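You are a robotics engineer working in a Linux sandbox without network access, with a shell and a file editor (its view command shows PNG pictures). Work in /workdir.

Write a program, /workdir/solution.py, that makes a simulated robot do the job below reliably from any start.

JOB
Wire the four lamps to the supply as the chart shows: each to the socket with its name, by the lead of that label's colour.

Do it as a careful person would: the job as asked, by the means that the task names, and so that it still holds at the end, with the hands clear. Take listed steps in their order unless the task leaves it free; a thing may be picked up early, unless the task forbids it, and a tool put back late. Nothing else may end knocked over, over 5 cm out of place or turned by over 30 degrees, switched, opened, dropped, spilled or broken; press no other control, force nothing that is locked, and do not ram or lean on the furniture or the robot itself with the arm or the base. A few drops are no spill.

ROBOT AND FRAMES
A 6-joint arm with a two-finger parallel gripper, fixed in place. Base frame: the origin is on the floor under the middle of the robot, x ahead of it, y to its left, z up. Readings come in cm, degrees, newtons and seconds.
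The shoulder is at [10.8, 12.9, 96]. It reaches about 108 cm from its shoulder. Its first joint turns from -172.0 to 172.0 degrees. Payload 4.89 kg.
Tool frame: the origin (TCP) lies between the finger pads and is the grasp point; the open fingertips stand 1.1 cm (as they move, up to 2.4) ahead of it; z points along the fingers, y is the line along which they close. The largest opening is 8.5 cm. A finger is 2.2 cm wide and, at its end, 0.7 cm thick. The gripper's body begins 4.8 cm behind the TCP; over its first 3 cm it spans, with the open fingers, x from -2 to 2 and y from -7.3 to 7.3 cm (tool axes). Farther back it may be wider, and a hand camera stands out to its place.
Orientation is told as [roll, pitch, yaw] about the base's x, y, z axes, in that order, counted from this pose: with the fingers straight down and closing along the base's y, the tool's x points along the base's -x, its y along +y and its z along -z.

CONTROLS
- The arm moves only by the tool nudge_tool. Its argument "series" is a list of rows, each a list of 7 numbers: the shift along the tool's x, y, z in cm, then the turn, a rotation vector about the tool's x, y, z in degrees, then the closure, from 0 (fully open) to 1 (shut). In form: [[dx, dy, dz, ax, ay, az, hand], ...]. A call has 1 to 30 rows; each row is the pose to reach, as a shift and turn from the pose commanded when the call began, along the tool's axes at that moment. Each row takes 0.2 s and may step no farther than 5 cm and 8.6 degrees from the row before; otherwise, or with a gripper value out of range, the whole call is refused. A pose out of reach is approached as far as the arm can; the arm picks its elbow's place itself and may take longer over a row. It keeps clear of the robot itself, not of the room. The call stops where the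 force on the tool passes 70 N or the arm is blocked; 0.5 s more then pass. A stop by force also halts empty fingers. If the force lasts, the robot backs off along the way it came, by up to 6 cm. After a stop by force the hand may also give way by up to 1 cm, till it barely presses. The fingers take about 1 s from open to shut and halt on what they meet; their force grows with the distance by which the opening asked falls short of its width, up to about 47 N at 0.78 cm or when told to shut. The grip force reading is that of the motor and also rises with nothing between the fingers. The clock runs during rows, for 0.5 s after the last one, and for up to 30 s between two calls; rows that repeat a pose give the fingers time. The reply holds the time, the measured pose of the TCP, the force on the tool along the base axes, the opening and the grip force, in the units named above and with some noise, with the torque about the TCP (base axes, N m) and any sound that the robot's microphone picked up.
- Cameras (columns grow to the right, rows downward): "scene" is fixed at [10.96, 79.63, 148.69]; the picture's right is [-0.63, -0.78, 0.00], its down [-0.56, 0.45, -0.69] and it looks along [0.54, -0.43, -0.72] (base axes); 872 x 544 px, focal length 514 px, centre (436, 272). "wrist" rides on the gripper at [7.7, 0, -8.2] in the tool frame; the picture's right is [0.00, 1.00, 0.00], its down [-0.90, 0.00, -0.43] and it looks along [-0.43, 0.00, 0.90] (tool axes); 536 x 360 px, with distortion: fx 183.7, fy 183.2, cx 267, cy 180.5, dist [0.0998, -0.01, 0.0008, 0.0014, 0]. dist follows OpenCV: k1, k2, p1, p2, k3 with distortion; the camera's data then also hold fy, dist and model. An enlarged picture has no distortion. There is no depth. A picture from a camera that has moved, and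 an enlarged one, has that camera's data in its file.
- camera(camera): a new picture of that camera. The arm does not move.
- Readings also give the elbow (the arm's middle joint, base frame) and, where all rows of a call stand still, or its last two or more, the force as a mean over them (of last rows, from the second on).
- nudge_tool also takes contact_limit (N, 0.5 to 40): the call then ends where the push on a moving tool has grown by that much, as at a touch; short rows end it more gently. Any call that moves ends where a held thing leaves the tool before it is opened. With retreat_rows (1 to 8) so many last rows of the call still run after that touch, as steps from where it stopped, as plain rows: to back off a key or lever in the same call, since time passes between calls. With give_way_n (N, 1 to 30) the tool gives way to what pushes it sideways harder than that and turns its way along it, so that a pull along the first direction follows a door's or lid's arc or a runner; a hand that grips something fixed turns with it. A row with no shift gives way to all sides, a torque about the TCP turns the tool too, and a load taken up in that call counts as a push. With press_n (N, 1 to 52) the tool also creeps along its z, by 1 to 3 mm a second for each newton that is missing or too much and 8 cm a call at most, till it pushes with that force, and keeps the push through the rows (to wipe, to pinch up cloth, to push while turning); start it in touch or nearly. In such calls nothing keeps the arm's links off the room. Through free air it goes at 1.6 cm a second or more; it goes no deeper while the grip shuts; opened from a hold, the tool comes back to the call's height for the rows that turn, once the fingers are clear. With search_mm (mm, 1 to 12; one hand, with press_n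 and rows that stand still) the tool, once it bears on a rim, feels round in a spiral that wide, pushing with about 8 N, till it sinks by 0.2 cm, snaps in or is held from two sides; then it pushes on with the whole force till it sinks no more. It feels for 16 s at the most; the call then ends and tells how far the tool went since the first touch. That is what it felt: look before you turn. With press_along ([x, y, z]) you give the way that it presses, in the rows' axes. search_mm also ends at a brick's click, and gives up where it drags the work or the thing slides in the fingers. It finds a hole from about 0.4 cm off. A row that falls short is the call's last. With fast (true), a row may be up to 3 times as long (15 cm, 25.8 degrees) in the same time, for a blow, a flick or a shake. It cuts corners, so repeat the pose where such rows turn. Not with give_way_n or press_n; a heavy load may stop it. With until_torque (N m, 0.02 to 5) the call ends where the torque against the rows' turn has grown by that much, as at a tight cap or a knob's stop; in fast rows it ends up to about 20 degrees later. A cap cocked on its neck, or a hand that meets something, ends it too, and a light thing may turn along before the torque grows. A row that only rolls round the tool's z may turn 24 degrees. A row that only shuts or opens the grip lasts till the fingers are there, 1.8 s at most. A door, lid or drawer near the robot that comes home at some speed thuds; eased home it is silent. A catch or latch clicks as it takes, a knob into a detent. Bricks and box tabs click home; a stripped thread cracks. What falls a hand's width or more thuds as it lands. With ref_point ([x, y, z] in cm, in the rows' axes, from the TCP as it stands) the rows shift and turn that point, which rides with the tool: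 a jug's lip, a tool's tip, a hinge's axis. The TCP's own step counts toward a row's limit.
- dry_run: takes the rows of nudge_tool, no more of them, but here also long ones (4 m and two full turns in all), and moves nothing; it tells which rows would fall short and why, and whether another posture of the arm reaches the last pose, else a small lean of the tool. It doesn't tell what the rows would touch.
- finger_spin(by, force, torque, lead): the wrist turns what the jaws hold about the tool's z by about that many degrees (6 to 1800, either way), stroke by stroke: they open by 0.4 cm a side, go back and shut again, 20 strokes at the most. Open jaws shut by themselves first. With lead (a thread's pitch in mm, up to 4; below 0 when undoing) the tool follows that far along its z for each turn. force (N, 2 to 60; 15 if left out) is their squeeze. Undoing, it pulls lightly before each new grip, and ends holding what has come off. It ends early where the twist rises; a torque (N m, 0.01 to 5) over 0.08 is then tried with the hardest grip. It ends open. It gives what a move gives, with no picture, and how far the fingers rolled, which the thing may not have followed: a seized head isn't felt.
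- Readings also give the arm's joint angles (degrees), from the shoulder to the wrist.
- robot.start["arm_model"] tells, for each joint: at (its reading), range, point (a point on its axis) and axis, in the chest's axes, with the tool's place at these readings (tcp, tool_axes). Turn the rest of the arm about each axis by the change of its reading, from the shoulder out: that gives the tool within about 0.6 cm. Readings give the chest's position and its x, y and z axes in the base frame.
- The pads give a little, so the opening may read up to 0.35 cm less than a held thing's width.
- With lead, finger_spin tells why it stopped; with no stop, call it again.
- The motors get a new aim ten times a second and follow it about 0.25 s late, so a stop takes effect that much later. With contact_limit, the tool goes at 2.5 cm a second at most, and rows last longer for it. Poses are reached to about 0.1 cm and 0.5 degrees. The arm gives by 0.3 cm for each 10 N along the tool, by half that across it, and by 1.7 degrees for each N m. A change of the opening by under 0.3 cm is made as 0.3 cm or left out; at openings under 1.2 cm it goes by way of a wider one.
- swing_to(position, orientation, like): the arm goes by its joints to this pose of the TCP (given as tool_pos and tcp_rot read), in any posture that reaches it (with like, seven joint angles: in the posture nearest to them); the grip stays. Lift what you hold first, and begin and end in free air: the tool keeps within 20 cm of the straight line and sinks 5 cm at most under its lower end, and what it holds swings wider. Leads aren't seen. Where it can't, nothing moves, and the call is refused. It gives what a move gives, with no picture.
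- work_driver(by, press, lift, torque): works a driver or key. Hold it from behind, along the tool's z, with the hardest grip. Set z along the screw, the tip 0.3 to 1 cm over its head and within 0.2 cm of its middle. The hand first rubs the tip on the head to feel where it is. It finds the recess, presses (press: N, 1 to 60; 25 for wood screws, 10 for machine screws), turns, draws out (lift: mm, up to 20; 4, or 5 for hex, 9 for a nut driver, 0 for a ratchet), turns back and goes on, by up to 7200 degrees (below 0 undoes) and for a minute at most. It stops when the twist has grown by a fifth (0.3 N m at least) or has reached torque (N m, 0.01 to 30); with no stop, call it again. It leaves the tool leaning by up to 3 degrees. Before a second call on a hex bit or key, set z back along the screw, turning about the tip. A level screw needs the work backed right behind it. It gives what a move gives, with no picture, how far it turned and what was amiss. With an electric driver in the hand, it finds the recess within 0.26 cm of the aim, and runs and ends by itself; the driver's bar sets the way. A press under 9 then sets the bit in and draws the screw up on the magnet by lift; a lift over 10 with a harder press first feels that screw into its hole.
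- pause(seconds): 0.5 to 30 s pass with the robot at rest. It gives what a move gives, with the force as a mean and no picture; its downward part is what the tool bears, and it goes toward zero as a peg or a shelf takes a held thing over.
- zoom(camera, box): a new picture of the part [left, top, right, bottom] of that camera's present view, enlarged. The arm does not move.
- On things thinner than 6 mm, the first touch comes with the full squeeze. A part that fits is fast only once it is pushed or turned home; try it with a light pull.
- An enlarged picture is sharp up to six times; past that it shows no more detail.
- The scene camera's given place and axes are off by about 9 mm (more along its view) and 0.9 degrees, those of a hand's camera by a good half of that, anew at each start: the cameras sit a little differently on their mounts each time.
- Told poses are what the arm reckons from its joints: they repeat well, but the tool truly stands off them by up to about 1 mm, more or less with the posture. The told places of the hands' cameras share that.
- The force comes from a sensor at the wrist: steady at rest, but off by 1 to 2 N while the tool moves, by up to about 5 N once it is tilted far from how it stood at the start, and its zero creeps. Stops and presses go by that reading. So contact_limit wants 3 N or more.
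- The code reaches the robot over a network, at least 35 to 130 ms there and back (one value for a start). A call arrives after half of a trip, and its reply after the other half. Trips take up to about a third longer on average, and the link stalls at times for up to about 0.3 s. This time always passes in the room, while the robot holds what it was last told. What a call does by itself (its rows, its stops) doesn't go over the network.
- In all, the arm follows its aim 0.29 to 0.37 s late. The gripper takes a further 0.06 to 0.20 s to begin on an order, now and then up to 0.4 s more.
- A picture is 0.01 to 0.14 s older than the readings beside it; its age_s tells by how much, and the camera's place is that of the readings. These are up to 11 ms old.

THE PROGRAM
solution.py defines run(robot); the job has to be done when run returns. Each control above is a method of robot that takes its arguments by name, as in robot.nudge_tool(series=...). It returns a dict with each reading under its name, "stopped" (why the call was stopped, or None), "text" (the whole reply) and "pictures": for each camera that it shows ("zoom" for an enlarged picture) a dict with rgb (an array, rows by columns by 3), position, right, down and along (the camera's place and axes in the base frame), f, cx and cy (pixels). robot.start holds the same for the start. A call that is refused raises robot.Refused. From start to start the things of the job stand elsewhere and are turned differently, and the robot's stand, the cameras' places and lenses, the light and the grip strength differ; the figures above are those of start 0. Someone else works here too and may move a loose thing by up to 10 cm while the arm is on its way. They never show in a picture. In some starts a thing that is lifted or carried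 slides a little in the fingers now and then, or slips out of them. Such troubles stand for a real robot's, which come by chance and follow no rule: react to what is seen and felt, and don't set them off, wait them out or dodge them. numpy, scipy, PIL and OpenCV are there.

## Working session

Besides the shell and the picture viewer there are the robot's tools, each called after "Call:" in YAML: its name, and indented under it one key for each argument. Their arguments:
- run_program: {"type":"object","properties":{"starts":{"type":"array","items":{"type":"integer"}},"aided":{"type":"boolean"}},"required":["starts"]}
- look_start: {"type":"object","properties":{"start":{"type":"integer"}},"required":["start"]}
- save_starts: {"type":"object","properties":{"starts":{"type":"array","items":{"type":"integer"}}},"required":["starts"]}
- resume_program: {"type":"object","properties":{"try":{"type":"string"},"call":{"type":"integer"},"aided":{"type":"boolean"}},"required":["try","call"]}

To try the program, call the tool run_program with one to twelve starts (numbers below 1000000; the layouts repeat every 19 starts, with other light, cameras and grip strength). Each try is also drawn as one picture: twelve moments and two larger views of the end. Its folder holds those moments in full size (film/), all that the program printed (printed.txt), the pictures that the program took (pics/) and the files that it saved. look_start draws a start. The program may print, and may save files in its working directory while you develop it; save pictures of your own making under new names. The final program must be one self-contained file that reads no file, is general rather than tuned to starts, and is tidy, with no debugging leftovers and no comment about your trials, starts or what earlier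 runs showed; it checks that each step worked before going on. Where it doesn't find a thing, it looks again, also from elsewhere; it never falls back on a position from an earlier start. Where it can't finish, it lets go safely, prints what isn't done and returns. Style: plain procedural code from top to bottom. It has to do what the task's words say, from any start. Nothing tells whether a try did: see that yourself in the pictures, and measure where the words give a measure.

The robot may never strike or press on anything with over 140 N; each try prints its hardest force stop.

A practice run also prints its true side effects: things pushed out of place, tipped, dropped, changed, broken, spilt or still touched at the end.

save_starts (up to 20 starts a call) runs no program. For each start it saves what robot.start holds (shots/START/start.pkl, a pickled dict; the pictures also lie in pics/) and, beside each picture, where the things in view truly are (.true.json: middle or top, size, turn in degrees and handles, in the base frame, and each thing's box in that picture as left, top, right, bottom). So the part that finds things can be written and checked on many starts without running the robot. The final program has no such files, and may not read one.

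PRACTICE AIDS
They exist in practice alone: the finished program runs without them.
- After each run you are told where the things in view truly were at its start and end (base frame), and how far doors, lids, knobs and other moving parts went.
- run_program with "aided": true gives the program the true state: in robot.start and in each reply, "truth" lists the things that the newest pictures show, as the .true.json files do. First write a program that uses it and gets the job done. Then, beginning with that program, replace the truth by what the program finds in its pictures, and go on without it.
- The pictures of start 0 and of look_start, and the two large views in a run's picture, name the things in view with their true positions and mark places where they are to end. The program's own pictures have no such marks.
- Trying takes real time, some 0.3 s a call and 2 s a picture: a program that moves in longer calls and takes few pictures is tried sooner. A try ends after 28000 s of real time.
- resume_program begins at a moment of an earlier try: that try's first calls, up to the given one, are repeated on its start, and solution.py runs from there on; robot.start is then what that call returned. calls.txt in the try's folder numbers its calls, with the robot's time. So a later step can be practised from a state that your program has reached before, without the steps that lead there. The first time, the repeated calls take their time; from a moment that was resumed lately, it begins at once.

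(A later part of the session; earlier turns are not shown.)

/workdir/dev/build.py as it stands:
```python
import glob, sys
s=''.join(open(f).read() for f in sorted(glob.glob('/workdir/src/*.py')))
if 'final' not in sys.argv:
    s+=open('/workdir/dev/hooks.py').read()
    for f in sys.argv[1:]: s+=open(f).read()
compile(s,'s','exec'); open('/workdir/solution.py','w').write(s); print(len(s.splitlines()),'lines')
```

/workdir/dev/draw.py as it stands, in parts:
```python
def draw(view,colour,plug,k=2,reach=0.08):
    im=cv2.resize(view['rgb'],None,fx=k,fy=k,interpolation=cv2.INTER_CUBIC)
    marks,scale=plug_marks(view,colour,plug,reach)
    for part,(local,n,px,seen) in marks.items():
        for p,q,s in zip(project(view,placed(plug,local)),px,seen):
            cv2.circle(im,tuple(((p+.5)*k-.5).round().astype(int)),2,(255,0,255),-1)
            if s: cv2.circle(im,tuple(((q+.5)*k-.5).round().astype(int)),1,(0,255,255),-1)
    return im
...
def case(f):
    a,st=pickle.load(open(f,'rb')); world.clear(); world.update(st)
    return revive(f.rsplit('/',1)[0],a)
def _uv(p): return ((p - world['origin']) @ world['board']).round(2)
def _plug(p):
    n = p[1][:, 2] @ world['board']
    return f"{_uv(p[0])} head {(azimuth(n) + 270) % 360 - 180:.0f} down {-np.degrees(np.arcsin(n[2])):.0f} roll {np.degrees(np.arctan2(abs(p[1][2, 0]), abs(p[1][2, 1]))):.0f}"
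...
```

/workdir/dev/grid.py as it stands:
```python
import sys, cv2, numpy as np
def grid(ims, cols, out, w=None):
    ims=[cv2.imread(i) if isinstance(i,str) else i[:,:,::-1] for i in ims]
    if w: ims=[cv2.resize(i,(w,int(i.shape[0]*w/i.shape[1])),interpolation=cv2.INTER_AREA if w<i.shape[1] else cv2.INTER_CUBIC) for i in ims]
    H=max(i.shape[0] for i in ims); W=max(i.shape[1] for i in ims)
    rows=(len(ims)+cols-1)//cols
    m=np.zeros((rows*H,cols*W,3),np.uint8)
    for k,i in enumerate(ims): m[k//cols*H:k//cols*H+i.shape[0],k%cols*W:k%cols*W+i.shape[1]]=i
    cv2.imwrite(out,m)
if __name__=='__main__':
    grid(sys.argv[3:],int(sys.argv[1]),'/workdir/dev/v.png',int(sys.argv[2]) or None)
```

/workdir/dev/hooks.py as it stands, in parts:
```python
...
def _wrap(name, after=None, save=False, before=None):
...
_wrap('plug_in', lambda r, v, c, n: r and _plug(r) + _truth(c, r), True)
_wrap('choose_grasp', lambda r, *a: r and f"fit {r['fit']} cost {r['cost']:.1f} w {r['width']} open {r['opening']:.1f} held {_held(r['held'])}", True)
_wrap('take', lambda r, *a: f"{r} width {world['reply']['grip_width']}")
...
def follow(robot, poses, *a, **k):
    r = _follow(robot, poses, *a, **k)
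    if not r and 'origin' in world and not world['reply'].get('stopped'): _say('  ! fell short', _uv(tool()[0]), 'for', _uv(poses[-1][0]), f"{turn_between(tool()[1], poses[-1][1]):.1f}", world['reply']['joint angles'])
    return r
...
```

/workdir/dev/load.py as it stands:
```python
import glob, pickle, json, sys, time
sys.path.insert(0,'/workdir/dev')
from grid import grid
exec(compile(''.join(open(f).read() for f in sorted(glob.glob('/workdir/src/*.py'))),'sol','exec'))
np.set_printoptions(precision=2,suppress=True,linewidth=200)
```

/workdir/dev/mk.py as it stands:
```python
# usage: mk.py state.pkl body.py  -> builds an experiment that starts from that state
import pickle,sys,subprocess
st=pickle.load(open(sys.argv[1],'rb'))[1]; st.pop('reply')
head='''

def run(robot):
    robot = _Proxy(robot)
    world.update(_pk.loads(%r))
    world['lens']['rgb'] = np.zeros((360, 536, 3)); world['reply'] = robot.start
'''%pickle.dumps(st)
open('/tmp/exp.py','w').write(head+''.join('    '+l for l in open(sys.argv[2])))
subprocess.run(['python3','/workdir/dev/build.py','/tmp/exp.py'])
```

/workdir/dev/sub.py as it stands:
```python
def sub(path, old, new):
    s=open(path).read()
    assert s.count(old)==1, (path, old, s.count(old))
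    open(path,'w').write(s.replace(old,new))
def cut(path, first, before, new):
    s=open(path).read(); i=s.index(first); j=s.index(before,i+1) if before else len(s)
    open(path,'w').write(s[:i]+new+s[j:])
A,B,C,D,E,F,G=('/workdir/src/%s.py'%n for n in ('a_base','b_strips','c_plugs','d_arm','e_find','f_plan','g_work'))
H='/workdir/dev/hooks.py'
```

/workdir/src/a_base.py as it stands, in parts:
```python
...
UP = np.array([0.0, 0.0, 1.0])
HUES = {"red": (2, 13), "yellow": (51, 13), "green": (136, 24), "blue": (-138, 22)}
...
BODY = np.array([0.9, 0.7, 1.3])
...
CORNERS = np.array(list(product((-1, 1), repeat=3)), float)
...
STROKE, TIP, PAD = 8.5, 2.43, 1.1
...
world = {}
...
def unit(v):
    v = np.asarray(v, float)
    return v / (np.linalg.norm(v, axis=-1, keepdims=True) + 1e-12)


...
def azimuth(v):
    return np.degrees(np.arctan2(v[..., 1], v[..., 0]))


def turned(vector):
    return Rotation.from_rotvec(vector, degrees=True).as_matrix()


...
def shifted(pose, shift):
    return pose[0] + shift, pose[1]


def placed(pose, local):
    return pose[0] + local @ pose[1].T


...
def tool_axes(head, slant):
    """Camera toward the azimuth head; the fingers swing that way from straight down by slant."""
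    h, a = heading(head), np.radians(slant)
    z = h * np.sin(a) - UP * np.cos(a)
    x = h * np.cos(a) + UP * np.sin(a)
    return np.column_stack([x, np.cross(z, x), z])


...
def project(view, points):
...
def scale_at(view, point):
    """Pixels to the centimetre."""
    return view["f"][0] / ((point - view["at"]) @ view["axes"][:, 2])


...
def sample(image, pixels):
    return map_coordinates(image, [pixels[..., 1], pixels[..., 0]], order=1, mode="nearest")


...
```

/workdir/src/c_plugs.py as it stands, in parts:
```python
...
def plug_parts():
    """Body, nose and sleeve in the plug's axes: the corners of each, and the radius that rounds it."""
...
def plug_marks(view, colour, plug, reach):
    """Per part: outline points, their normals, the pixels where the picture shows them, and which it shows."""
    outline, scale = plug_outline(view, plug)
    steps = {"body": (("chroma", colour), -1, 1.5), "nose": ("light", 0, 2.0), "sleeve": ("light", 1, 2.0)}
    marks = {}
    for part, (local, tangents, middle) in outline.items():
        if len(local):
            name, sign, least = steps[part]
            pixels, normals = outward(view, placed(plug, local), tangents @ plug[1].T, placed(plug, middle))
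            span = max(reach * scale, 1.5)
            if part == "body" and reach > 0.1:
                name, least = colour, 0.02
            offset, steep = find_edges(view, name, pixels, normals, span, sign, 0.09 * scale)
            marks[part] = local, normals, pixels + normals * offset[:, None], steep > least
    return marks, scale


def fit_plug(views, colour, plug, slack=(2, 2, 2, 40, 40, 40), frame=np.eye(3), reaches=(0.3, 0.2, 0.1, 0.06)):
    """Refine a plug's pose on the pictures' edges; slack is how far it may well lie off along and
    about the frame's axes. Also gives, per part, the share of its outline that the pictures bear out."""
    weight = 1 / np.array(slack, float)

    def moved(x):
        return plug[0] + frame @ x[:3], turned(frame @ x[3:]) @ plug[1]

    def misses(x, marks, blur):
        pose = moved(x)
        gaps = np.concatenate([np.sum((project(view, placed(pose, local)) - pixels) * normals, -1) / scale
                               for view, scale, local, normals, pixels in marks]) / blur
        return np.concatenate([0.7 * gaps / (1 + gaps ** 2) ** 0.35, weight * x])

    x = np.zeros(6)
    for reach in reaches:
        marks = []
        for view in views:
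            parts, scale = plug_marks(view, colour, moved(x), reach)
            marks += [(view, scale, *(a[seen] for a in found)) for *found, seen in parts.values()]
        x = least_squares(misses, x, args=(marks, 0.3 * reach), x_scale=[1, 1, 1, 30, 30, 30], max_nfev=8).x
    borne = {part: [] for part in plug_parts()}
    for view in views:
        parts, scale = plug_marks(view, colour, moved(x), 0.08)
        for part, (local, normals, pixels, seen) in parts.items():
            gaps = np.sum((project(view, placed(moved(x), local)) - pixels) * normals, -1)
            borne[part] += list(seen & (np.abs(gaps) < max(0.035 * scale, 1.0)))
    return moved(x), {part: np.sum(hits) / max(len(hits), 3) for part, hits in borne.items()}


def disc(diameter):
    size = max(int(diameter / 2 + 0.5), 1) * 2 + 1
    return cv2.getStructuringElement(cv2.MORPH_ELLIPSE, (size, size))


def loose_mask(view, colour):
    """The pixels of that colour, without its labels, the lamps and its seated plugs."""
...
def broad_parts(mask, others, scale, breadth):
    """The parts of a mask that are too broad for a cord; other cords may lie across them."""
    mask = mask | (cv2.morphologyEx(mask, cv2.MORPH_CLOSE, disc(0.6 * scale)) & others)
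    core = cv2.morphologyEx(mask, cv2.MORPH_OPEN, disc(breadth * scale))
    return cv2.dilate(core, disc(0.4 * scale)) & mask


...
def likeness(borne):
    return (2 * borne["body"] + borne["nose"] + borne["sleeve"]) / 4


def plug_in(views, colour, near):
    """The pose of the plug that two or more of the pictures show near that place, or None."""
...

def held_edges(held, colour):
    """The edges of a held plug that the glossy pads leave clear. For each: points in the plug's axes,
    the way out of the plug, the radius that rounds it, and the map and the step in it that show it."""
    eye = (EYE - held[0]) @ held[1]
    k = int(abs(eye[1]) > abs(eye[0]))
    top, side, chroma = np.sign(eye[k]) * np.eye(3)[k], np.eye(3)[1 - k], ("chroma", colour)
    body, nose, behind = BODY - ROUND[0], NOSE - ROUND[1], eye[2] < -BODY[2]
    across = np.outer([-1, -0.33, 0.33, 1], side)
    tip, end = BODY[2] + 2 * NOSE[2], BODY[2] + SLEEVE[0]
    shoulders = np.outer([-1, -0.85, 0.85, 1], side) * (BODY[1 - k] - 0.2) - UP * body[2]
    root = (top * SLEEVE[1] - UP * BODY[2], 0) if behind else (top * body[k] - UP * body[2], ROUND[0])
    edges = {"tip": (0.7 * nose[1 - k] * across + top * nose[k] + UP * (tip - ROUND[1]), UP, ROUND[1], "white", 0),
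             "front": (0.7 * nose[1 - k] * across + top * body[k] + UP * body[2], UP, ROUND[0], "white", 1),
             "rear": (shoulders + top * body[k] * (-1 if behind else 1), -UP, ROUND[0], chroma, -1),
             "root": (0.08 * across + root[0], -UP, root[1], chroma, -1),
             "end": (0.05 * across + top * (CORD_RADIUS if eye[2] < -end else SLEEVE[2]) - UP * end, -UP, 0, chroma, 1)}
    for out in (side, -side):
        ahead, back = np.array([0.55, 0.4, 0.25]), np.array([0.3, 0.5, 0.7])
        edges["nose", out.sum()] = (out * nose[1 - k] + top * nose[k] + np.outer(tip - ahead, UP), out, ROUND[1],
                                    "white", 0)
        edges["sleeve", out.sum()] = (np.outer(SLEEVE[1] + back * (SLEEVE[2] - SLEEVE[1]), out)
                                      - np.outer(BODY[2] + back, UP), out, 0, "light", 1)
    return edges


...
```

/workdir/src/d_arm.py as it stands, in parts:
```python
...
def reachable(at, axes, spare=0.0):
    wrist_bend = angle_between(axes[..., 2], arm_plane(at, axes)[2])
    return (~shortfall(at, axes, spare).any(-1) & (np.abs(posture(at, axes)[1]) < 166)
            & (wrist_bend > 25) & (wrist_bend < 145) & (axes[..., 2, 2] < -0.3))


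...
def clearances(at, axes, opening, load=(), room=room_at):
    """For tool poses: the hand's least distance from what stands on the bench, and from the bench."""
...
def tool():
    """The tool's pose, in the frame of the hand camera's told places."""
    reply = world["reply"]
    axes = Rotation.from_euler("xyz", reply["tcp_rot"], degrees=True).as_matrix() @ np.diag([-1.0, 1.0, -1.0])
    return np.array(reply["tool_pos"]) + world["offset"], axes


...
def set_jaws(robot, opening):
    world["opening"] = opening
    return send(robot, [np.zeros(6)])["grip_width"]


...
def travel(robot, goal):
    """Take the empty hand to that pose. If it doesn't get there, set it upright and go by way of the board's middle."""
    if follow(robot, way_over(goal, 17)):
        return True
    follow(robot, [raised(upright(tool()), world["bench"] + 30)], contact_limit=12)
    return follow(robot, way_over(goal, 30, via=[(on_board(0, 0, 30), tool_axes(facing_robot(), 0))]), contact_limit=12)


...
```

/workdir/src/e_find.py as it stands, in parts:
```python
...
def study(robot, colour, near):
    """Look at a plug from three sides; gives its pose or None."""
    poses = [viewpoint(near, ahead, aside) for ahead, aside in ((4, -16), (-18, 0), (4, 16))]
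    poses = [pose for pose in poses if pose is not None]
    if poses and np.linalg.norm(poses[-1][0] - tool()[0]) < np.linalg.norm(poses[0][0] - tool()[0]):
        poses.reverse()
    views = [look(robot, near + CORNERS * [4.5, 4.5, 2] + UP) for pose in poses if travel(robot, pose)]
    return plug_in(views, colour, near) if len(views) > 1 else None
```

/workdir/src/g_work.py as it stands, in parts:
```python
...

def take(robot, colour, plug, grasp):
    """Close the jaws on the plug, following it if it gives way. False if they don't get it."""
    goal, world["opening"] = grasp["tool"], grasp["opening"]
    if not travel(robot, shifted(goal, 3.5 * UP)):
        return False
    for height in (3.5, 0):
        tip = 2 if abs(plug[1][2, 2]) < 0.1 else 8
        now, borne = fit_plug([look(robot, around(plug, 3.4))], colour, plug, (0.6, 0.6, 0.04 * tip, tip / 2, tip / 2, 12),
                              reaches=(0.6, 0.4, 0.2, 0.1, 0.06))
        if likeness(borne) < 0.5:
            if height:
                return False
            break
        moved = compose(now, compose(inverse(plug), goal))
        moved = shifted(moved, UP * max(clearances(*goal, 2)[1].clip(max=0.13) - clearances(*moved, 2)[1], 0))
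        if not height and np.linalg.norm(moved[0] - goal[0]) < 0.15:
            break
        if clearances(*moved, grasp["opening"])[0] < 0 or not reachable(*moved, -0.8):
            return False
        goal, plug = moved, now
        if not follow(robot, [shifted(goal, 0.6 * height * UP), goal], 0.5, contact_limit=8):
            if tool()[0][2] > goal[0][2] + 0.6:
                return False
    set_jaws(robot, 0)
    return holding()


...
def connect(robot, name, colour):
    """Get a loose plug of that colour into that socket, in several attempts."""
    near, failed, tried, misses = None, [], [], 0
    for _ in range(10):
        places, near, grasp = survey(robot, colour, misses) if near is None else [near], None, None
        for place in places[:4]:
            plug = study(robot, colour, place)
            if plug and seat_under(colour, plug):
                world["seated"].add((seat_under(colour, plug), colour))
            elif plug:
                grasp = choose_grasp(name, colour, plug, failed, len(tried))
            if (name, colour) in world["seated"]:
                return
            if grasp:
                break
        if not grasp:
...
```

View /workdir/dev/v.png

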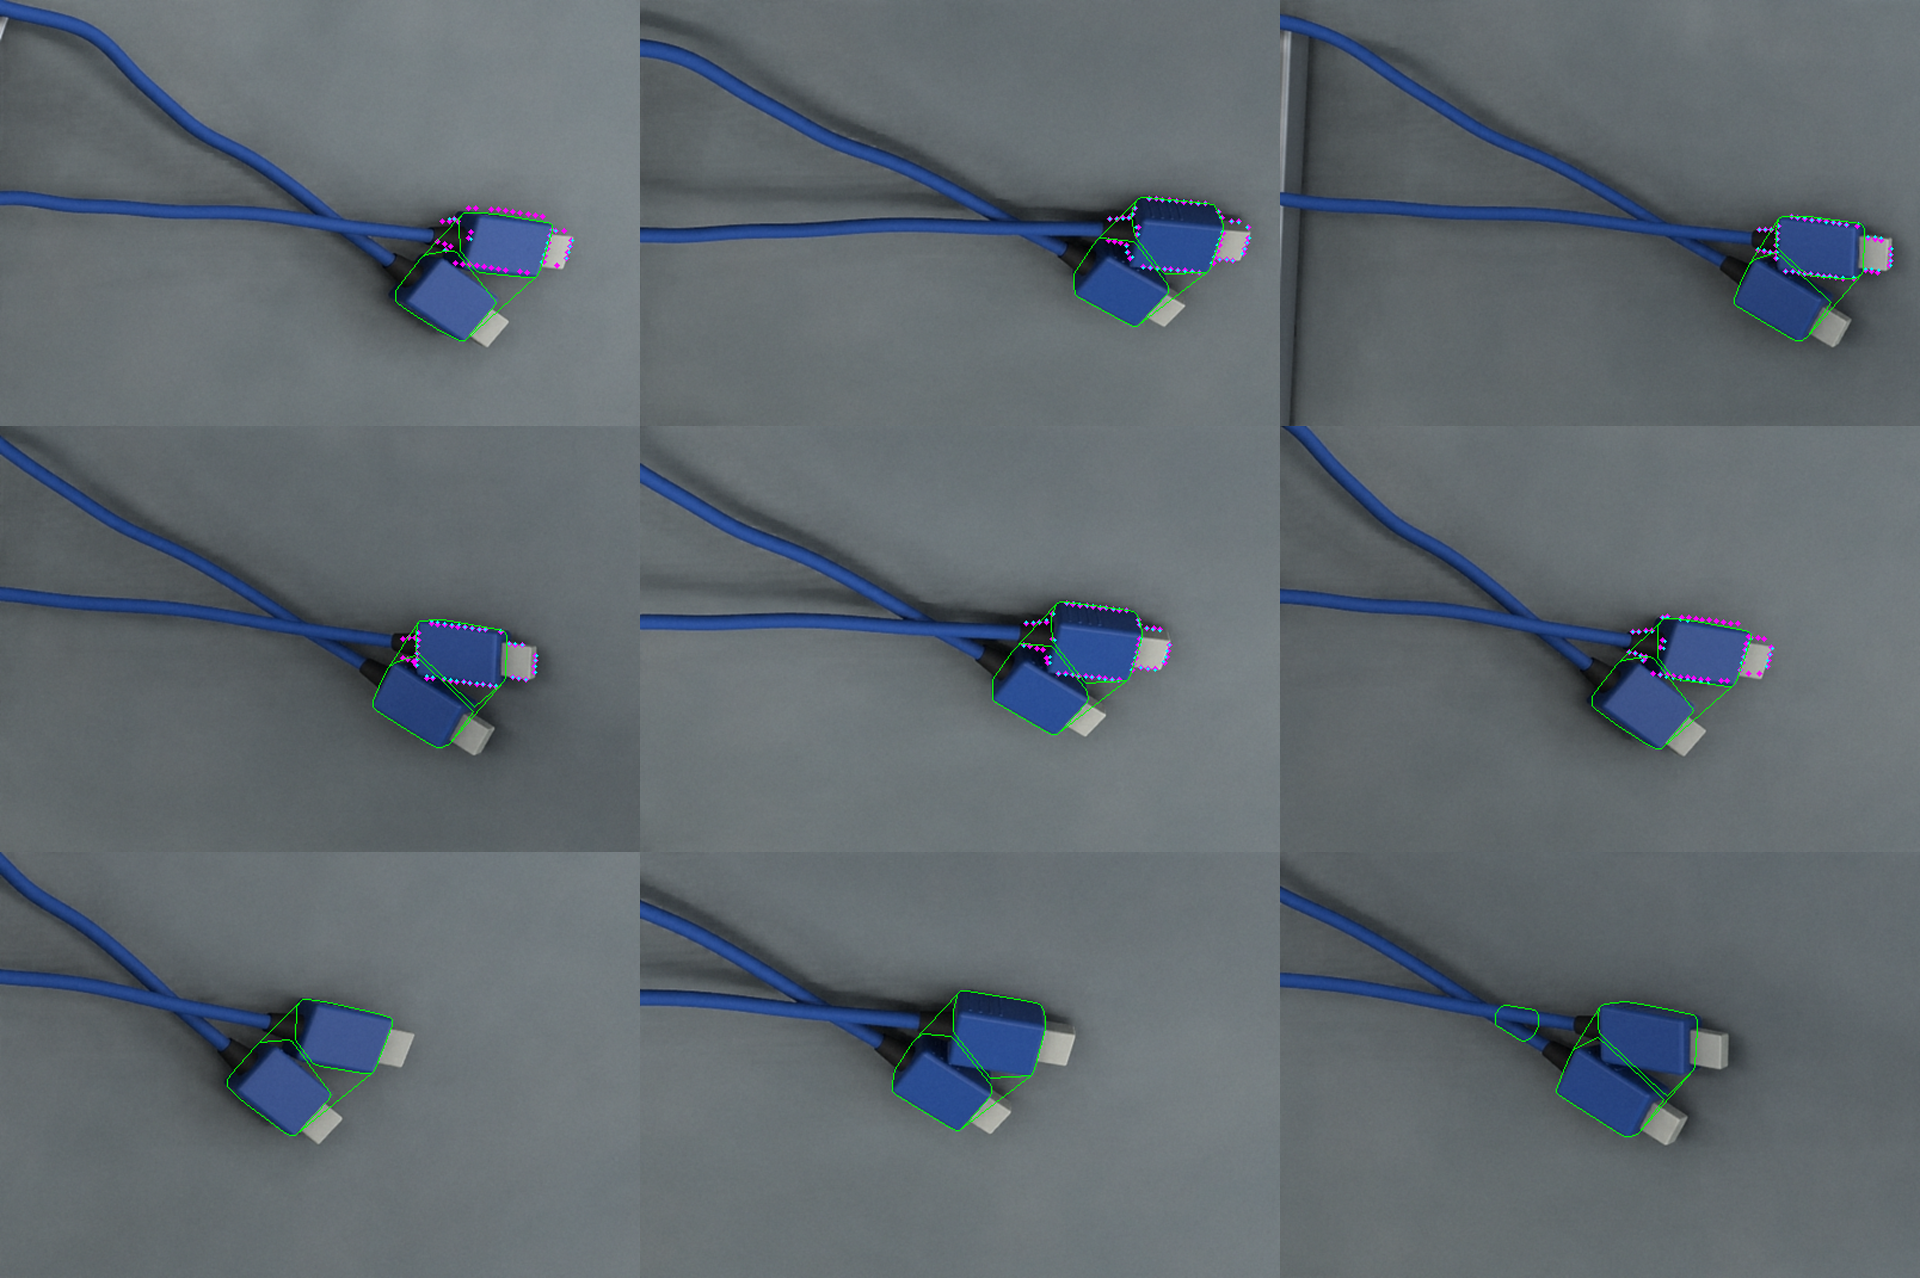

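```bash
cd /workdir && cat > /tmp/a.py <<'E'
exec(open('/workdir/dev/load.py').read()); exec(open('dev/draw.py').read())
_f=fit_plug; L=[]
def fit_plug(v,c,p,*a,**k):
    r=_f(v,c,p,*a,**k); L.append(r); return r
for run in sys.argv[1:]:
    out=[]
    for f in sorted(glob.glob(f'runs/{run}/*_plug_in.pkl')):
        if 'start10' in run and int(f[-16:-12])>345: continue
        views,colour,near=case(f); L.clear()
        T=[t for t in world['reply']['truth'] if t['name']==colour+' plug']
        p=plug_in(views,colour,near)
        b=max((likeness(r[1]) for r in L),default=0)
        e=min((np.linalg.norm(t['centre']-p[0]) for t in T),default=-1) if p else -1
        out.append(f"{f[-16:-12]}:{b:.2f}/{e:.2f}/{len(L)//3}")
    print(run,' '.join(out),flush=True)
E
(python3 /tmp/a.py 023_start10 023_start1 023_start3 023_start5 020_start0 > /tmp/o1 2>&1 &  python3 /tmp/a.py 023_start11 023_start12 020_start2 020_start8 020_start9 > /tmp/o2 2>&1; wait); cat /tmp/o1 /tmp/o2; grep -h calibrate runs/02[03]*/printed.txt | cut -c1-100
```

```text
023_start10 0023:0.78/0.26/1 0040:0.82/0.22/1 0080:0.73/0.27/1 0097:0.84/0.22/1 0139:0.71/0.25/1 0179:0.63/0.23/1 0221:0.65/0.23/1 0267:0.63/0.24/1 0284:0.78/0.29/1 0325:0.58/0.26/3 0331:0.62/0.20/4 0337:0.54/-1.00/5
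023_start1 0022:0.84/0.19/1 0039:0.95/0.17/1 0097:0.82/0.29/1 0114:0.76/0.22/1 0155:0.89/0.20/1 0194:0.80/0.21/1 0236:0.92/0.18/1 0276:0.85/0.20/1 0313:0.88/0.20/1 0353:0.96/0.22/1 0394:0.89/0.20/1
023_start3 0022:0.86/0.13/1 0063:0.77/0.17/1 0105:0.70/0.13/1 0144:0.65/0.17/1 0184:0.81/0.18/1 0201:0.81/0.16/1 0240:0.61/0.26/1 0282:0.88/0.15/1 0299:0.88/0.16/1 0340:0.68/0.14/1
023_start5 0022:0.81/0.22/1 0039:0.79/0.17/1 0078:0.79/0.15/1 0095:0.85/0.11/1 0136:0.66/0.30/1 0148:0.60/0.32/1 0165:0.61/0.17/1 0203:0.65/0.08/1 0248:0.73/0.12/1 0260:0.69/0.16/1 0272:0.72/0.14/1 0347:0.72/0.12/1 0389:0.60/0.17/1 0446:0.75/0.17/1 0457:0.66/0.17/1 0474:0.63/0.19/1 0562:0.51/-1.00/1 0583:0.52/-1.00/1 0592:0.50/-1.00/1 0601:0.00/-1.00/0 0607:0.68/0.17/1
020_start0 0022:0.81/0.22/1 0037:0.82/0.24/1 0076:0.75/0.21/1 0093:0.60/0.47/1 0131:0.58/0.34/1 0168:0.65/0.32/1 0206:0.50/-1.00/5 0212:0.66/0.17/1 0229:0.88/0.19/1 0268:0.68/0.21/1 0309:0.58/0.35/1 0326:0.63/0.29/1 0364:0.70/0.24/1
023_start11 0022:0.91/0.12/1 0037:0.88/0.18/1 0076:0.71/0.18/1 0115:0.70/0.17/1 0154:0.74/0.20/1 0174:0.71/0.11/1 0216:0.67/0.15/1 0233:0.62/0.37/1 0244:0.64/0.16/1 0285:0.94/0.07/1 0302:0.64/0.13/1 0361:0.89/0.09/1 0402:0.92/0.14/1
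023_start12 0022:0.80/0.18/1 0039:0.75/0.13/1 0078:0.92/0.21/1 0120:0.77/0.11/1 0137:0.84/0.17/1 0177:0.69/0.23/1 0220:0.91/0.21/1 0237:0.88/0.21/1 0277:0.84/0.22/1 0319:0.88/0.07/1 0336:0.93/0.23/1 0375:0.76/0.24/1
020_start2 0022:0.72/0.08/1 0028:0.84/0.13/1 0045:0.77/0.11/1 0081:0.86/0.15/1 0096:0.76/0.30/1 0139:0.86/0.12/1 0180:0.75/0.13/1 0195:0.66/0.18/1 0210:0.61/0.61/1 0225:0.79/0.28/1 0295:0.82/0.06/1 0312:0.74/0.09/1 0348:0.81/0.06/1 0365:0.69/0.07/1 0405:0.84/0.12/1 0422:0.84/0.15/1 0459:0.72/0.12/1
020_start8 0022:0.85/0.15/1 0039:0.67/0.19/1 0076:0.75/0.13/1 0093:0.65/0.11/1 0132:0.57/0.11/1 0149:0.86/0.20/1 0187:0.81/0.20/1 0204:0.86/0.17/1 0247:0.85/0.24/1 0304:0.64/0.20/1 0346:0.83/0.14/1 0383:0.72/0.18/1
020_start9 0020:0.81/0.09/1 0037:0.69/0.06/1 0074:0.66/0.23/1 0091:0.62/0.11/1 0130:0.69/0.16/1 0147:0.85/0.08/1 0185:0.61/0.17/1 0196:0.63/0.14/1 0213:0.53/-1.00/1 0222:0.54/-1.00/1 0228:0.00/-1.00/0 0237:0.59/0.16/1 0288:0.66/0.19/1 0326:0.63/0.14/1 0353:0.71/0.26/1 0367:0.61/0.08/1 0384:0.58/0.21/1 0401:0.59/0.17/1 0453:0.75/0.10/1 0493:0.75/0.14/1
[  13   19.6] calibrate -> 0.31 [-0.17  0.17  0.22 -0.15 -0.53 -0.6 ] [(array([64.49, 36.29, 77.58])
[  13   19.0] calibrate -> 0.32 [ 0.15  0.59 -0.32  0.04  0.28  0.23] [(array([50.41, 43.27, 77.4 ])
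[  13   18.6] calibrate -> 0.19 [ 0.19 -0.21  0.22  0.32  0.14 -0.37] [(array([57.44, 57.35, 77.54])
[  13   18.4] calibrate -> 0.29 [ 0.34 -0.18 -0.54 -0.11 -0.01 -0.32] [(array([60.88, 46.84, 77.41])
[  13   18.9] calibrate -> 0.21 [ 0.07 -0.21 -0.19 -0.45 -0.34 -0.35] [(array([57.49, 50.42, 77.56])
[  14   19.2] calibrate -> 0.20 [-0.25  0.36 -0.17 -0.28 -0.6  -0.2 ] [(array([60.81, 46.95, 77.47])
[  13   19.3] calibrate -> 0.21 [ 0.22 -0.04 -0.46  0.04 -0.28  0.21] [(array([64.43, 36.26, 77.46])
[  13   20.2] calibrate -> 0.27 [-0.2   0.11 -1.55 -0.05  0.22 -0.48] [(array([60.93, 53.78, 77.49])
[  13   18.6] calibrate -> 0.32 [-0.11  0.19  0.37  0.05 -0.13 -0.1 ] [(array([64.47, 43.41, 77.42])
[  13   19.2] calibrate -> 0.29 [-0.48  0.05  0.57 -0.24  0.11 -0.25] [(array([60.82, 53.88, 77.47])
```

```bash
cd /workdir && cp -r src dev/src_bak3 && python3 - <<'E'
exec(open('/workdir/dev/sub.py').read())
cut(C,'def fit_plug(','def disc(','''def fit_plug(views, colour, plug, slack=(2, 2, 2, 40, 40, 40), reaches=(0.3, 0.2, 0.1, 0.06)):
    """Refine a plug's pose on the pictures' edges; slack is how far it may well lie off along and about the base
    axes, and each camera may stand a little off too. Also gives the share of its outline that they bear out."""
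    slack = np.r_[slack, [0.06] * 2 * len(views)]

    def moved(x):
        return plug[0] + x[:3], turned(x[3:6]) @ plug[1]

    def swayed(x):
        return [{**view, "at": view["at"] + view["axes"][:, :2] @ off} for view, off in zip(views, x[6:].reshape(-1, 2))]

    def gaps(x, marks):
        pose, cameras = moved(x), swayed(x)
        return [np.sum((project(cameras[k], placed(pose, local)) - pixels) * normals, -1) / scale
                for k, _, scale, local, normals, pixels, _ in marks]

    def misses(x, marks, blur):
        off = np.concatenate([gap[mark[-1]] for gap, mark in zip(gaps(x, marks), marks)]) / blur
        return np.r_[0.7 * off / (1 + off ** 2) ** 0.35, x / slack]

    def marks_at(x, reach):
        return [(k, *mark) for k, view in enumerate(swayed(x)) for mark in plug_marks(view, colour, moved(x), reach)]

    x = np.zeros(len(slack))
    for reach in reaches:
        x = least_squares(misses, x, args=(marks_at(x, reach), 0.3 * reach), max_nfev=8,
                          x_scale=np.r_[1, 1, 1, 30, 30, 30, np.ones(2 * len(views))]).x
    marks, borne = marks_at(x, 0.08), {part: [] for part in plug_parts()}
    for gap, (_, part, scale, *_, seen) in zip(gaps(x, marks), marks):
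        borne[part] += list(seen & (np.abs(gap) < max(0.035, 1 / scale)))
    return moved(x), {part: np.sum(hits) / max(len(hits), 3) for part, hits in borne.items()}


''')
sub(C,'''    """Per part: outline points, their normals, the pixels where the picture shows them, and which it shows."""''','''    """Per part: the picture's scale, outline points, their normals, the pixels where the picture shows them,
    and which it shows."""''')
sub(C,'''    marks = {}
    for part, (local, tangents, middle) in outline.items():
        if len(local):''','''    marks = []
    for part, (local, tangents, middle) in outline.items():
        if len(local):''')
sub(C,'''            marks[part] = local, normals, pixels + normals * offset[:, None], steep > least
    return marks, scale''','''            marks.append((part, scale, local, normals, pixels + normals * offset[:, None], steep > least))
    return marks''')
sub('/workdir/dev/draw.py','''    marks,scale=plug_marks(view,colour,plug,reach)
    for part,(local,n,px,seen) in marks.items():''','''    for part,scale,local,n,px,seen in plug_marks(view,colour,plug,reach):''')
E
(python3 /tmp/a.py 023_start10 023_start1 023_start3 023_start5 020_start0 > /tmp/o1 2>&1 &  python3 /tmp/a.py 023_start11 023_start12 020_start2 020_start8 020_start9 > /tmp/o2 2>&1; wait); cat /tmp/o1 /tmp/o2
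```

```text
023_start10 0023:0.96/0.25/1 0040:0.97/0.21/1 0080:0.88/0.25/1 0097:0.97/0.22/1 0139:0.96/0.23/1 0179:0.93/0.27/1 0221:0.97/0.22/1 0267:0.91/0.20/1 0284:0.95/0.25/1 0325:0.78/0.23/1 0331:0.79/0.24/1 0337:0.79/0.24/3
023_start1 0022:0.93/0.18/1 0039:0.96/0.17/1 0097:0.94/0.23/1 0114:0.96/0.19/1 0155:0.98/0.20/1 0194:0.95/0.20/1 0236:0.96/0.18/1 0276:0.98/0.20/1 0313:0.99/0.14/1 0353:0.97/0.22/1 0394:0.97/0.19/1
023_start3 0022:0.95/0.11/1 0063:0.90/0.18/1 0105:0.95/0.11/1 0144:0.94/0.19/1 0184:0.97/0.18/1 0201:0.87/0.12/1 0240:0.92/0.20/1 0282:1.00/0.13/1 0299:0.95/0.11/1 0340:0.81/0.14/1
023_start5 0022:0.96/0.21/1 0039:0.94/0.13/1 0078:1.00/0.13/1 0095:0.98/0.10/1 0136:0.97/0.20/1 0148:0.96/0.21/1 0165:0.95/0.15/1 0203:0.95/0.09/1 0248:1.00/0.11/1 0260:0.99/0.14/1 0272:0.97/0.14/1 0347:0.95/0.10/1 0389:0.91/0.17/1 0446:1.00/0.19/1 0457:1.00/0.18/1 0474:1.00/0.15/1 0562:0.90/0.15/1 0583:0.93/0.18/1 0592:0.85/0.16/1 0601:0.00/-1.00/0 0607:0.88/0.18/1
020_start0 0022:1.00/0.19/1 0037:0.95/0.22/1 0076:0.93/0.18/1 0093:0.89/0.22/1 0131:0.97/0.28/1 0168:0.94/0.18/1 0206:0.94/0.24/1 0212:0.95/0.20/1 0229:0.97/0.20/1 0268:0.91/0.19/1 0309:0.95/0.27/1 0326:0.94/0.25/1 0364:0.81/0.20/1
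023_start11 0022:0.97/0.12/1 0037:0.96/0.14/1 0076:0.98/0.16/1 0115:0.96/0.16/1 0154:0.95/0.18/1 0174:0.95/0.10/1 0216:0.96/0.12/1 0233:0.98/0.19/1 0244:0.97/0.19/1 0285:0.95/0.07/1 0302:1.00/0.12/1 0361:0.95/0.10/1 0402:0.99/0.13/1
023_start12 0022:0.91/0.14/1 0039:0.95/0.12/1 0078:0.97/0.15/1 0120:0.95/0.16/1 0137:0.98/0.14/1 0177:0.95/0.21/1 0220:0.99/0.17/1 0237:0.96/0.21/1 0277:0.89/0.21/1 0319:0.95/0.13/1 0336:0.98/0.20/1 0375:0.95/0.11/1
020_start2 0022:0.79/0.08/1 0028:0.94/0.14/1 0045:0.90/0.11/1 0081:0.91/0.04/1 0096:0.95/0.09/1 0139:0.88/0.13/1 0180:0.94/0.08/1 0195:0.65/0.16/1 0210:0.56/0.15/1 0225:0.91/0.11/1 0295:0.91/0.05/1 0312:0.93/0.09/1 0348:0.88/0.07/1 0365:0.86/0.07/1 0405:0.91/0.10/1 0422:0.91/0.16/1 0459:0.94/0.11/1
020_start8 0022:0.97/0.17/1 0039:0.93/0.18/1 0076:0.98/0.11/1 0093:0.94/0.08/1 0132:0.96/0.15/1 0149:0.97/0.14/1 0187:0.95/0.15/1 0204:0.98/0.13/1 0247:0.96/0.20/1 0304:0.96/0.14/1 0346:0.99/0.11/1 0383:0.92/0.14/1
020_start9 0020:0.94/0.05/1 0037:0.92/0.05/1 0074:0.93/0.11/1 0091:0.93/0.06/1 0130:0.92/0.13/1 0147:0.96/0.07/1 0185:0.93/0.16/1 0196:0.95/0.14/1 0213:0.90/0.10/1 0222:0.92/0.10/1 0228:0.00/-1.00/0 0237:0.92/0.09/1 0288:0.93/0.15/1 0326:0.97/0.16/1 0353:0.67/0.22/1 0367:0.85/0.08/1 0384:0.96/0.08/1 0401:0.95/0.16/1 0453:0.92/0.07/1 0493:0.97/0.06/1
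```

```bash
cd /workdir && python3 - <<'E'
exec(open('/workdir/dev/sub.py').read())
sub(C,'''def held_edges(held, colour):''','''def way_from_neighbours(views, plug):
    """The level way that leads a plug away from others which lie where the fingers have to go, or None."""
    nose = unit(plug[1][:, 2] * [1, 1, 0])
    offsets = np.array([along * nose + out * np.cross(UP, nose)
                        for along, out in product((-2, -1, 0, 1), (-2.4, -1.8, 1.8, 2.4))])
    taken = np.ones(len(offsets), bool)
    for view in views:
        loose = np.maximum.reduce([loose_mask(view, colour) for colour in HUES])
        taken &= sample(broad_parts(loose, 0, scale_at(view, plug[0]), 1.15) * 1.0, project(view, plug[0] + offsets)) > 0.5
    return unit(nose - offsets[taken].mean(0)) if taken.any() else None


def held_edges(held, colour):''')
sub(E,'''    """Look at a plug from three sides; gives its pose or None."""''','''    """Look at a plug from three sides. Gives its pose or None, and the way to go if it has close neighbours."""''')
sub(E,'''    return plug_in(views, colour, near) if len(views) > 1 else None''','''    plug = plug_in(views, colour, near)
    return plug, plug and way_from_neighbours(views, plug)''')
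sub(G,'''def take(robot, colour, plug, grasp):''','''def slide_apart(robot, plug, way):
    """Slide a plug that way over the bench under the shut fingertips, if there is room."""
    top = np.r_[plug[0][:2], placed(plug, CORNERS * BODY)[:, 2].max()]
    for turn, slant in product((0, 90, -90, 180), (0, 20, -20)):
        axes = tool_axes(azimuth(plug[1][:, 2]) + turn, slant)
        path = top - TIP * axes[:, 2] + np.array([3 * UP, 0 * UP, 3.5 * way])
        if reachable(path, np.array([axes] * 3)).all() and clearances(path, np.array([axes] * 3), 0)[0].min() > 0.3:
            set_jaws(robot, 0)
            if travel(robot, (path[0], axes)):
                follow(robot, [(path[1] - 0.3 * UP, axes)], 0.3, contact_limit=4)
                follow(robot, [shifted(tool(), 3.5 * way - 0.1 * UP)], 0.5, contact_limit=12)
            follow(robot, [shifted(tool(), 4 * UP)], 1.5)
            return


def take(robot, colour, plug, grasp):''')
sub(G,'''            plug = study(robot, colour, place)
''','''            plug, way = study(robot, colour, place)
            if way is not None:
                slide_apart(robot, plug, way)
                plug, _ = study(robot, colour, plug[0] + 3 * way)
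''')
sub(H,'''_wrap('choose_grasp',''','''_wrap('way_from_neighbours', lambda r, *a: None if r is None else r @ world['board'])
_wrap('choose_grasp',''')
E
cat > /tmp/a.py <<'E'
exec(open('/workdir/dev/load.py').read()); exec(open('dev/draw.py').read())
for run in sys.argv[1:]:
    out=[]
    for f in sorted(glob.glob(f'runs/{run}/*_plug_in.pkl')):
        if 'start10' in run and int(f[-16:-12])>375: continue
        views,colour,near=case(f)
        p=plug_in(views,colour,near)
        w=p and way_from_neighbours(views,p)
        if w is not None: print(f,_plug(p),w@world['board'],[_uv(np.array(t['centre'])) for t in world['reply']['truth'] if 'plug' in t['name'] and np.linalg.norm(t['centre']-p[0])<6])
E
(python3 /tmp/a.py 023_start10 023_start1 023_start3 023_start5 020_start0 > /tmp/o1 2>&1 &  python3 /tmp/a.py 023_start11 023_start12 020_start2 020_start8 020_start9 > /tmp/o2 2>&1; wait); cat /tmp/o1 /tmp/o2
echo 'wire_up(robot)
print("\n" * 1900 + "END open: " + str(open_sockets()))' > /tmp/body.py; python3 dev/mk.py runs/023_start10/d0436_connect.pkl /tmp/body.py; sed -n '312,320p' runs/023_start10/calls.txt
```

```text
runs/023_start10/d0221_plug_in.pkl [33.    4.85  0.65] head 71 down 0 roll 1 [-0.32 -0.95  0.  ] [array([33.2 ,  4.76,  0.6 ]), array([35.17,  7.59,  0.6 ])]
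runs/023_start10/d0325_plug_in.pkl [-33.57  11.61   0.69] head -105 down -2 roll 0 [-0.1  1.   0. ] [array([-33.37,  11.65,   0.6 ]), array([-34.28,   9.46,   0.6 ])]
runs/023_start10/d0331_plug_in.pkl [-33.57  11.58   0.7 ] head -105 down -2 roll 0 [-0.1  1.   0. ] [array([-33.37,  11.65,   0.6 ]), array([-34.28,   9.46,   0.6 ])]
runs/023_start10/d0337_plug_in.pkl [-33.56  11.56   0.7 ] head -105 down -1 roll 0 [-0.1  1.   0. ] [array([-33.37,  11.65,   0.6 ]), array([-34.28,   9.46,   0.6 ])]
runs/023_start10/d0346_plug_in.pkl [-33.59  11.57   0.67] head -105 down -2 roll 0 [-0.1  1.   0. ] [array([-33.37,  11.65,   0.6 ]), array([-34.28,   9.46,   0.6 ])]
runs/023_start10/d0355_plug_in.pkl [-33.57  11.59   0.7 ] head -105 down -1 roll 1 [-0.1  1.   0. ] [array([-33.37,  11.65,   0.6 ]), array([-34.28,   9.46,   0.6 ])]
runs/023_start5/d0248_plug_in.pkl [27.19  4.48  1.04] head 54 down 7 roll 17 [0.87 0.48 0.  ] [array([25.95,  2.37,  0.72]), array([27.28,  4.43,  1.02])]
runs/023_start5/d0260_plug_in.pkl [25.82  2.34  0.77] head 54 down 6 roll 1 [-0.1  -0.99  0.  ] [array([25.95,  2.37,  0.72]), array([27.21,  4.5 ,  0.92])]
runs/023_start5/d0272_plug_in.pkl [25.82  2.35  0.77] head 54 down 6 roll 1 [-0.1  -0.99  0.  ] [array([25.95,  2.37,  0.72]), array([27.21,  4.5 ,  0.92])]
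1600 lines
312 575.6 s nudge_tool
313 575.7 s zoom
314 584.6 s nudge_tool
315 587.2 s nudge_tool
316 593.7 s nudge_tool
317 595.8 s nudge_tool
318 595.9 s zoom
319 596.2 s zoom
320 598.3 s nudge_tool
```

Call:
resume_program:
  try: "023_start10"
  call: 316
  aided: true

```text
start 10: the program ran to its end; ended at 1726 s after 572 calls; force stops 0; side effects: none; picture: runs/025_start10/film.png
truly, at the start (base frame, cm): blue test lead middle [44.1, 76.4, 74.4]; blue plug middle [30.9, 77.7, 74.7], turned -84.0 degrees; blue plug middle [32.1, 73.1, 74.7], turned -87.0 degrees; red test lead middle [44.2, 70.2, 74.5]; red plug middle [38.0, 58.8, 74.7], turned -19.0 degrees; red plug middle [42.7, 57.5, 74.7], turned -18.0 degrees; green test lead middle [86.4, 31.4, 74.4]; green plug middle [73.4, 30.4, 74.7], turned -80.0 degrees; green plug middle [75.0, 26.0, 74.7], turned -73.0 degrees; yellow test lead middle [93.7, 25.8, 74.4]; yellow plug middle [83.6, 18.1, 74.7], turned -45.0 degrees; yellow plug middle [87.0, 14.8, 74.7], turned -42.0 degrees
truly, at the end (base frame, cm): blue test lead middle [60.0, 44.3, 84.2]; blue plug middle [56.2, 37.8, 79.5], turned 135.0 degrees; blue plug middle [71.4, 40.3, 78.7], turned -45.0 degrees; red test lead middle [58.0, 53.0, 83.6]; red plug middle [47.8, 46.3, 79.5], turned -45.0 degrees; red plug middle [65.8, 46.0, 78.7], turned -44.0 degrees; green test lead middle [66.9, 44.3, 83.4]; green plug middle [60.1, 51.6, 78.7], turned -47.0 degrees; green plug middle [60.5, 33.6, 79.5], turned -44.0 degrees; yellow test lead middle [59.1, 45.4, 84.3]; yellow plug middle [52.0, 42.1, 79.5], turned -47.0 degrees; yellow plug middle [54.5, 57.2, 78.7], turned -46.0 degrees
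.11] tilt 1
[ 568 1723.6]     fit 568 moved [0.04 0.   0.05] 1.1deg [0.93 0.17 1.  ]  | err [-0.24  0.06  0.12] tilt 1
[ 569 1723.6]     fit 569 moved [ 0.   -0.01 -0.02] 0.6deg [1.   0.75 1.  ]  | err [-0.23  0.01  0.08] tilt 0
[ 570 1723.6]     fit 570 moved [-0.04 -0.01  0.08] 1.1deg [1. 0. 1.]  | err [-0.28 -0.08  0.18] tilt 2
[ 571 1723.6]     fit 571 moved [ 0.04 -0.02  0.06] 1.1deg [1. 0. 1.]  | err [-0.24 -0.02  0.16] tilt 1
[ 572 1723.6]     fit 572 moved [ 0.01 -0.03  0.1 ] 0.9deg [1.   0.75 1.  ]  | err [-0.21 -0.06  0.2 ] tilt 1
[ 572 1723.6] inspect -> open [] (2.2s)





















































































































































































































































































































































































































































































































































































































































































































































































































































































































































































































































































































































































































































































































































































































































































































































































































































































































































































































































































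






















































































END open: []
```

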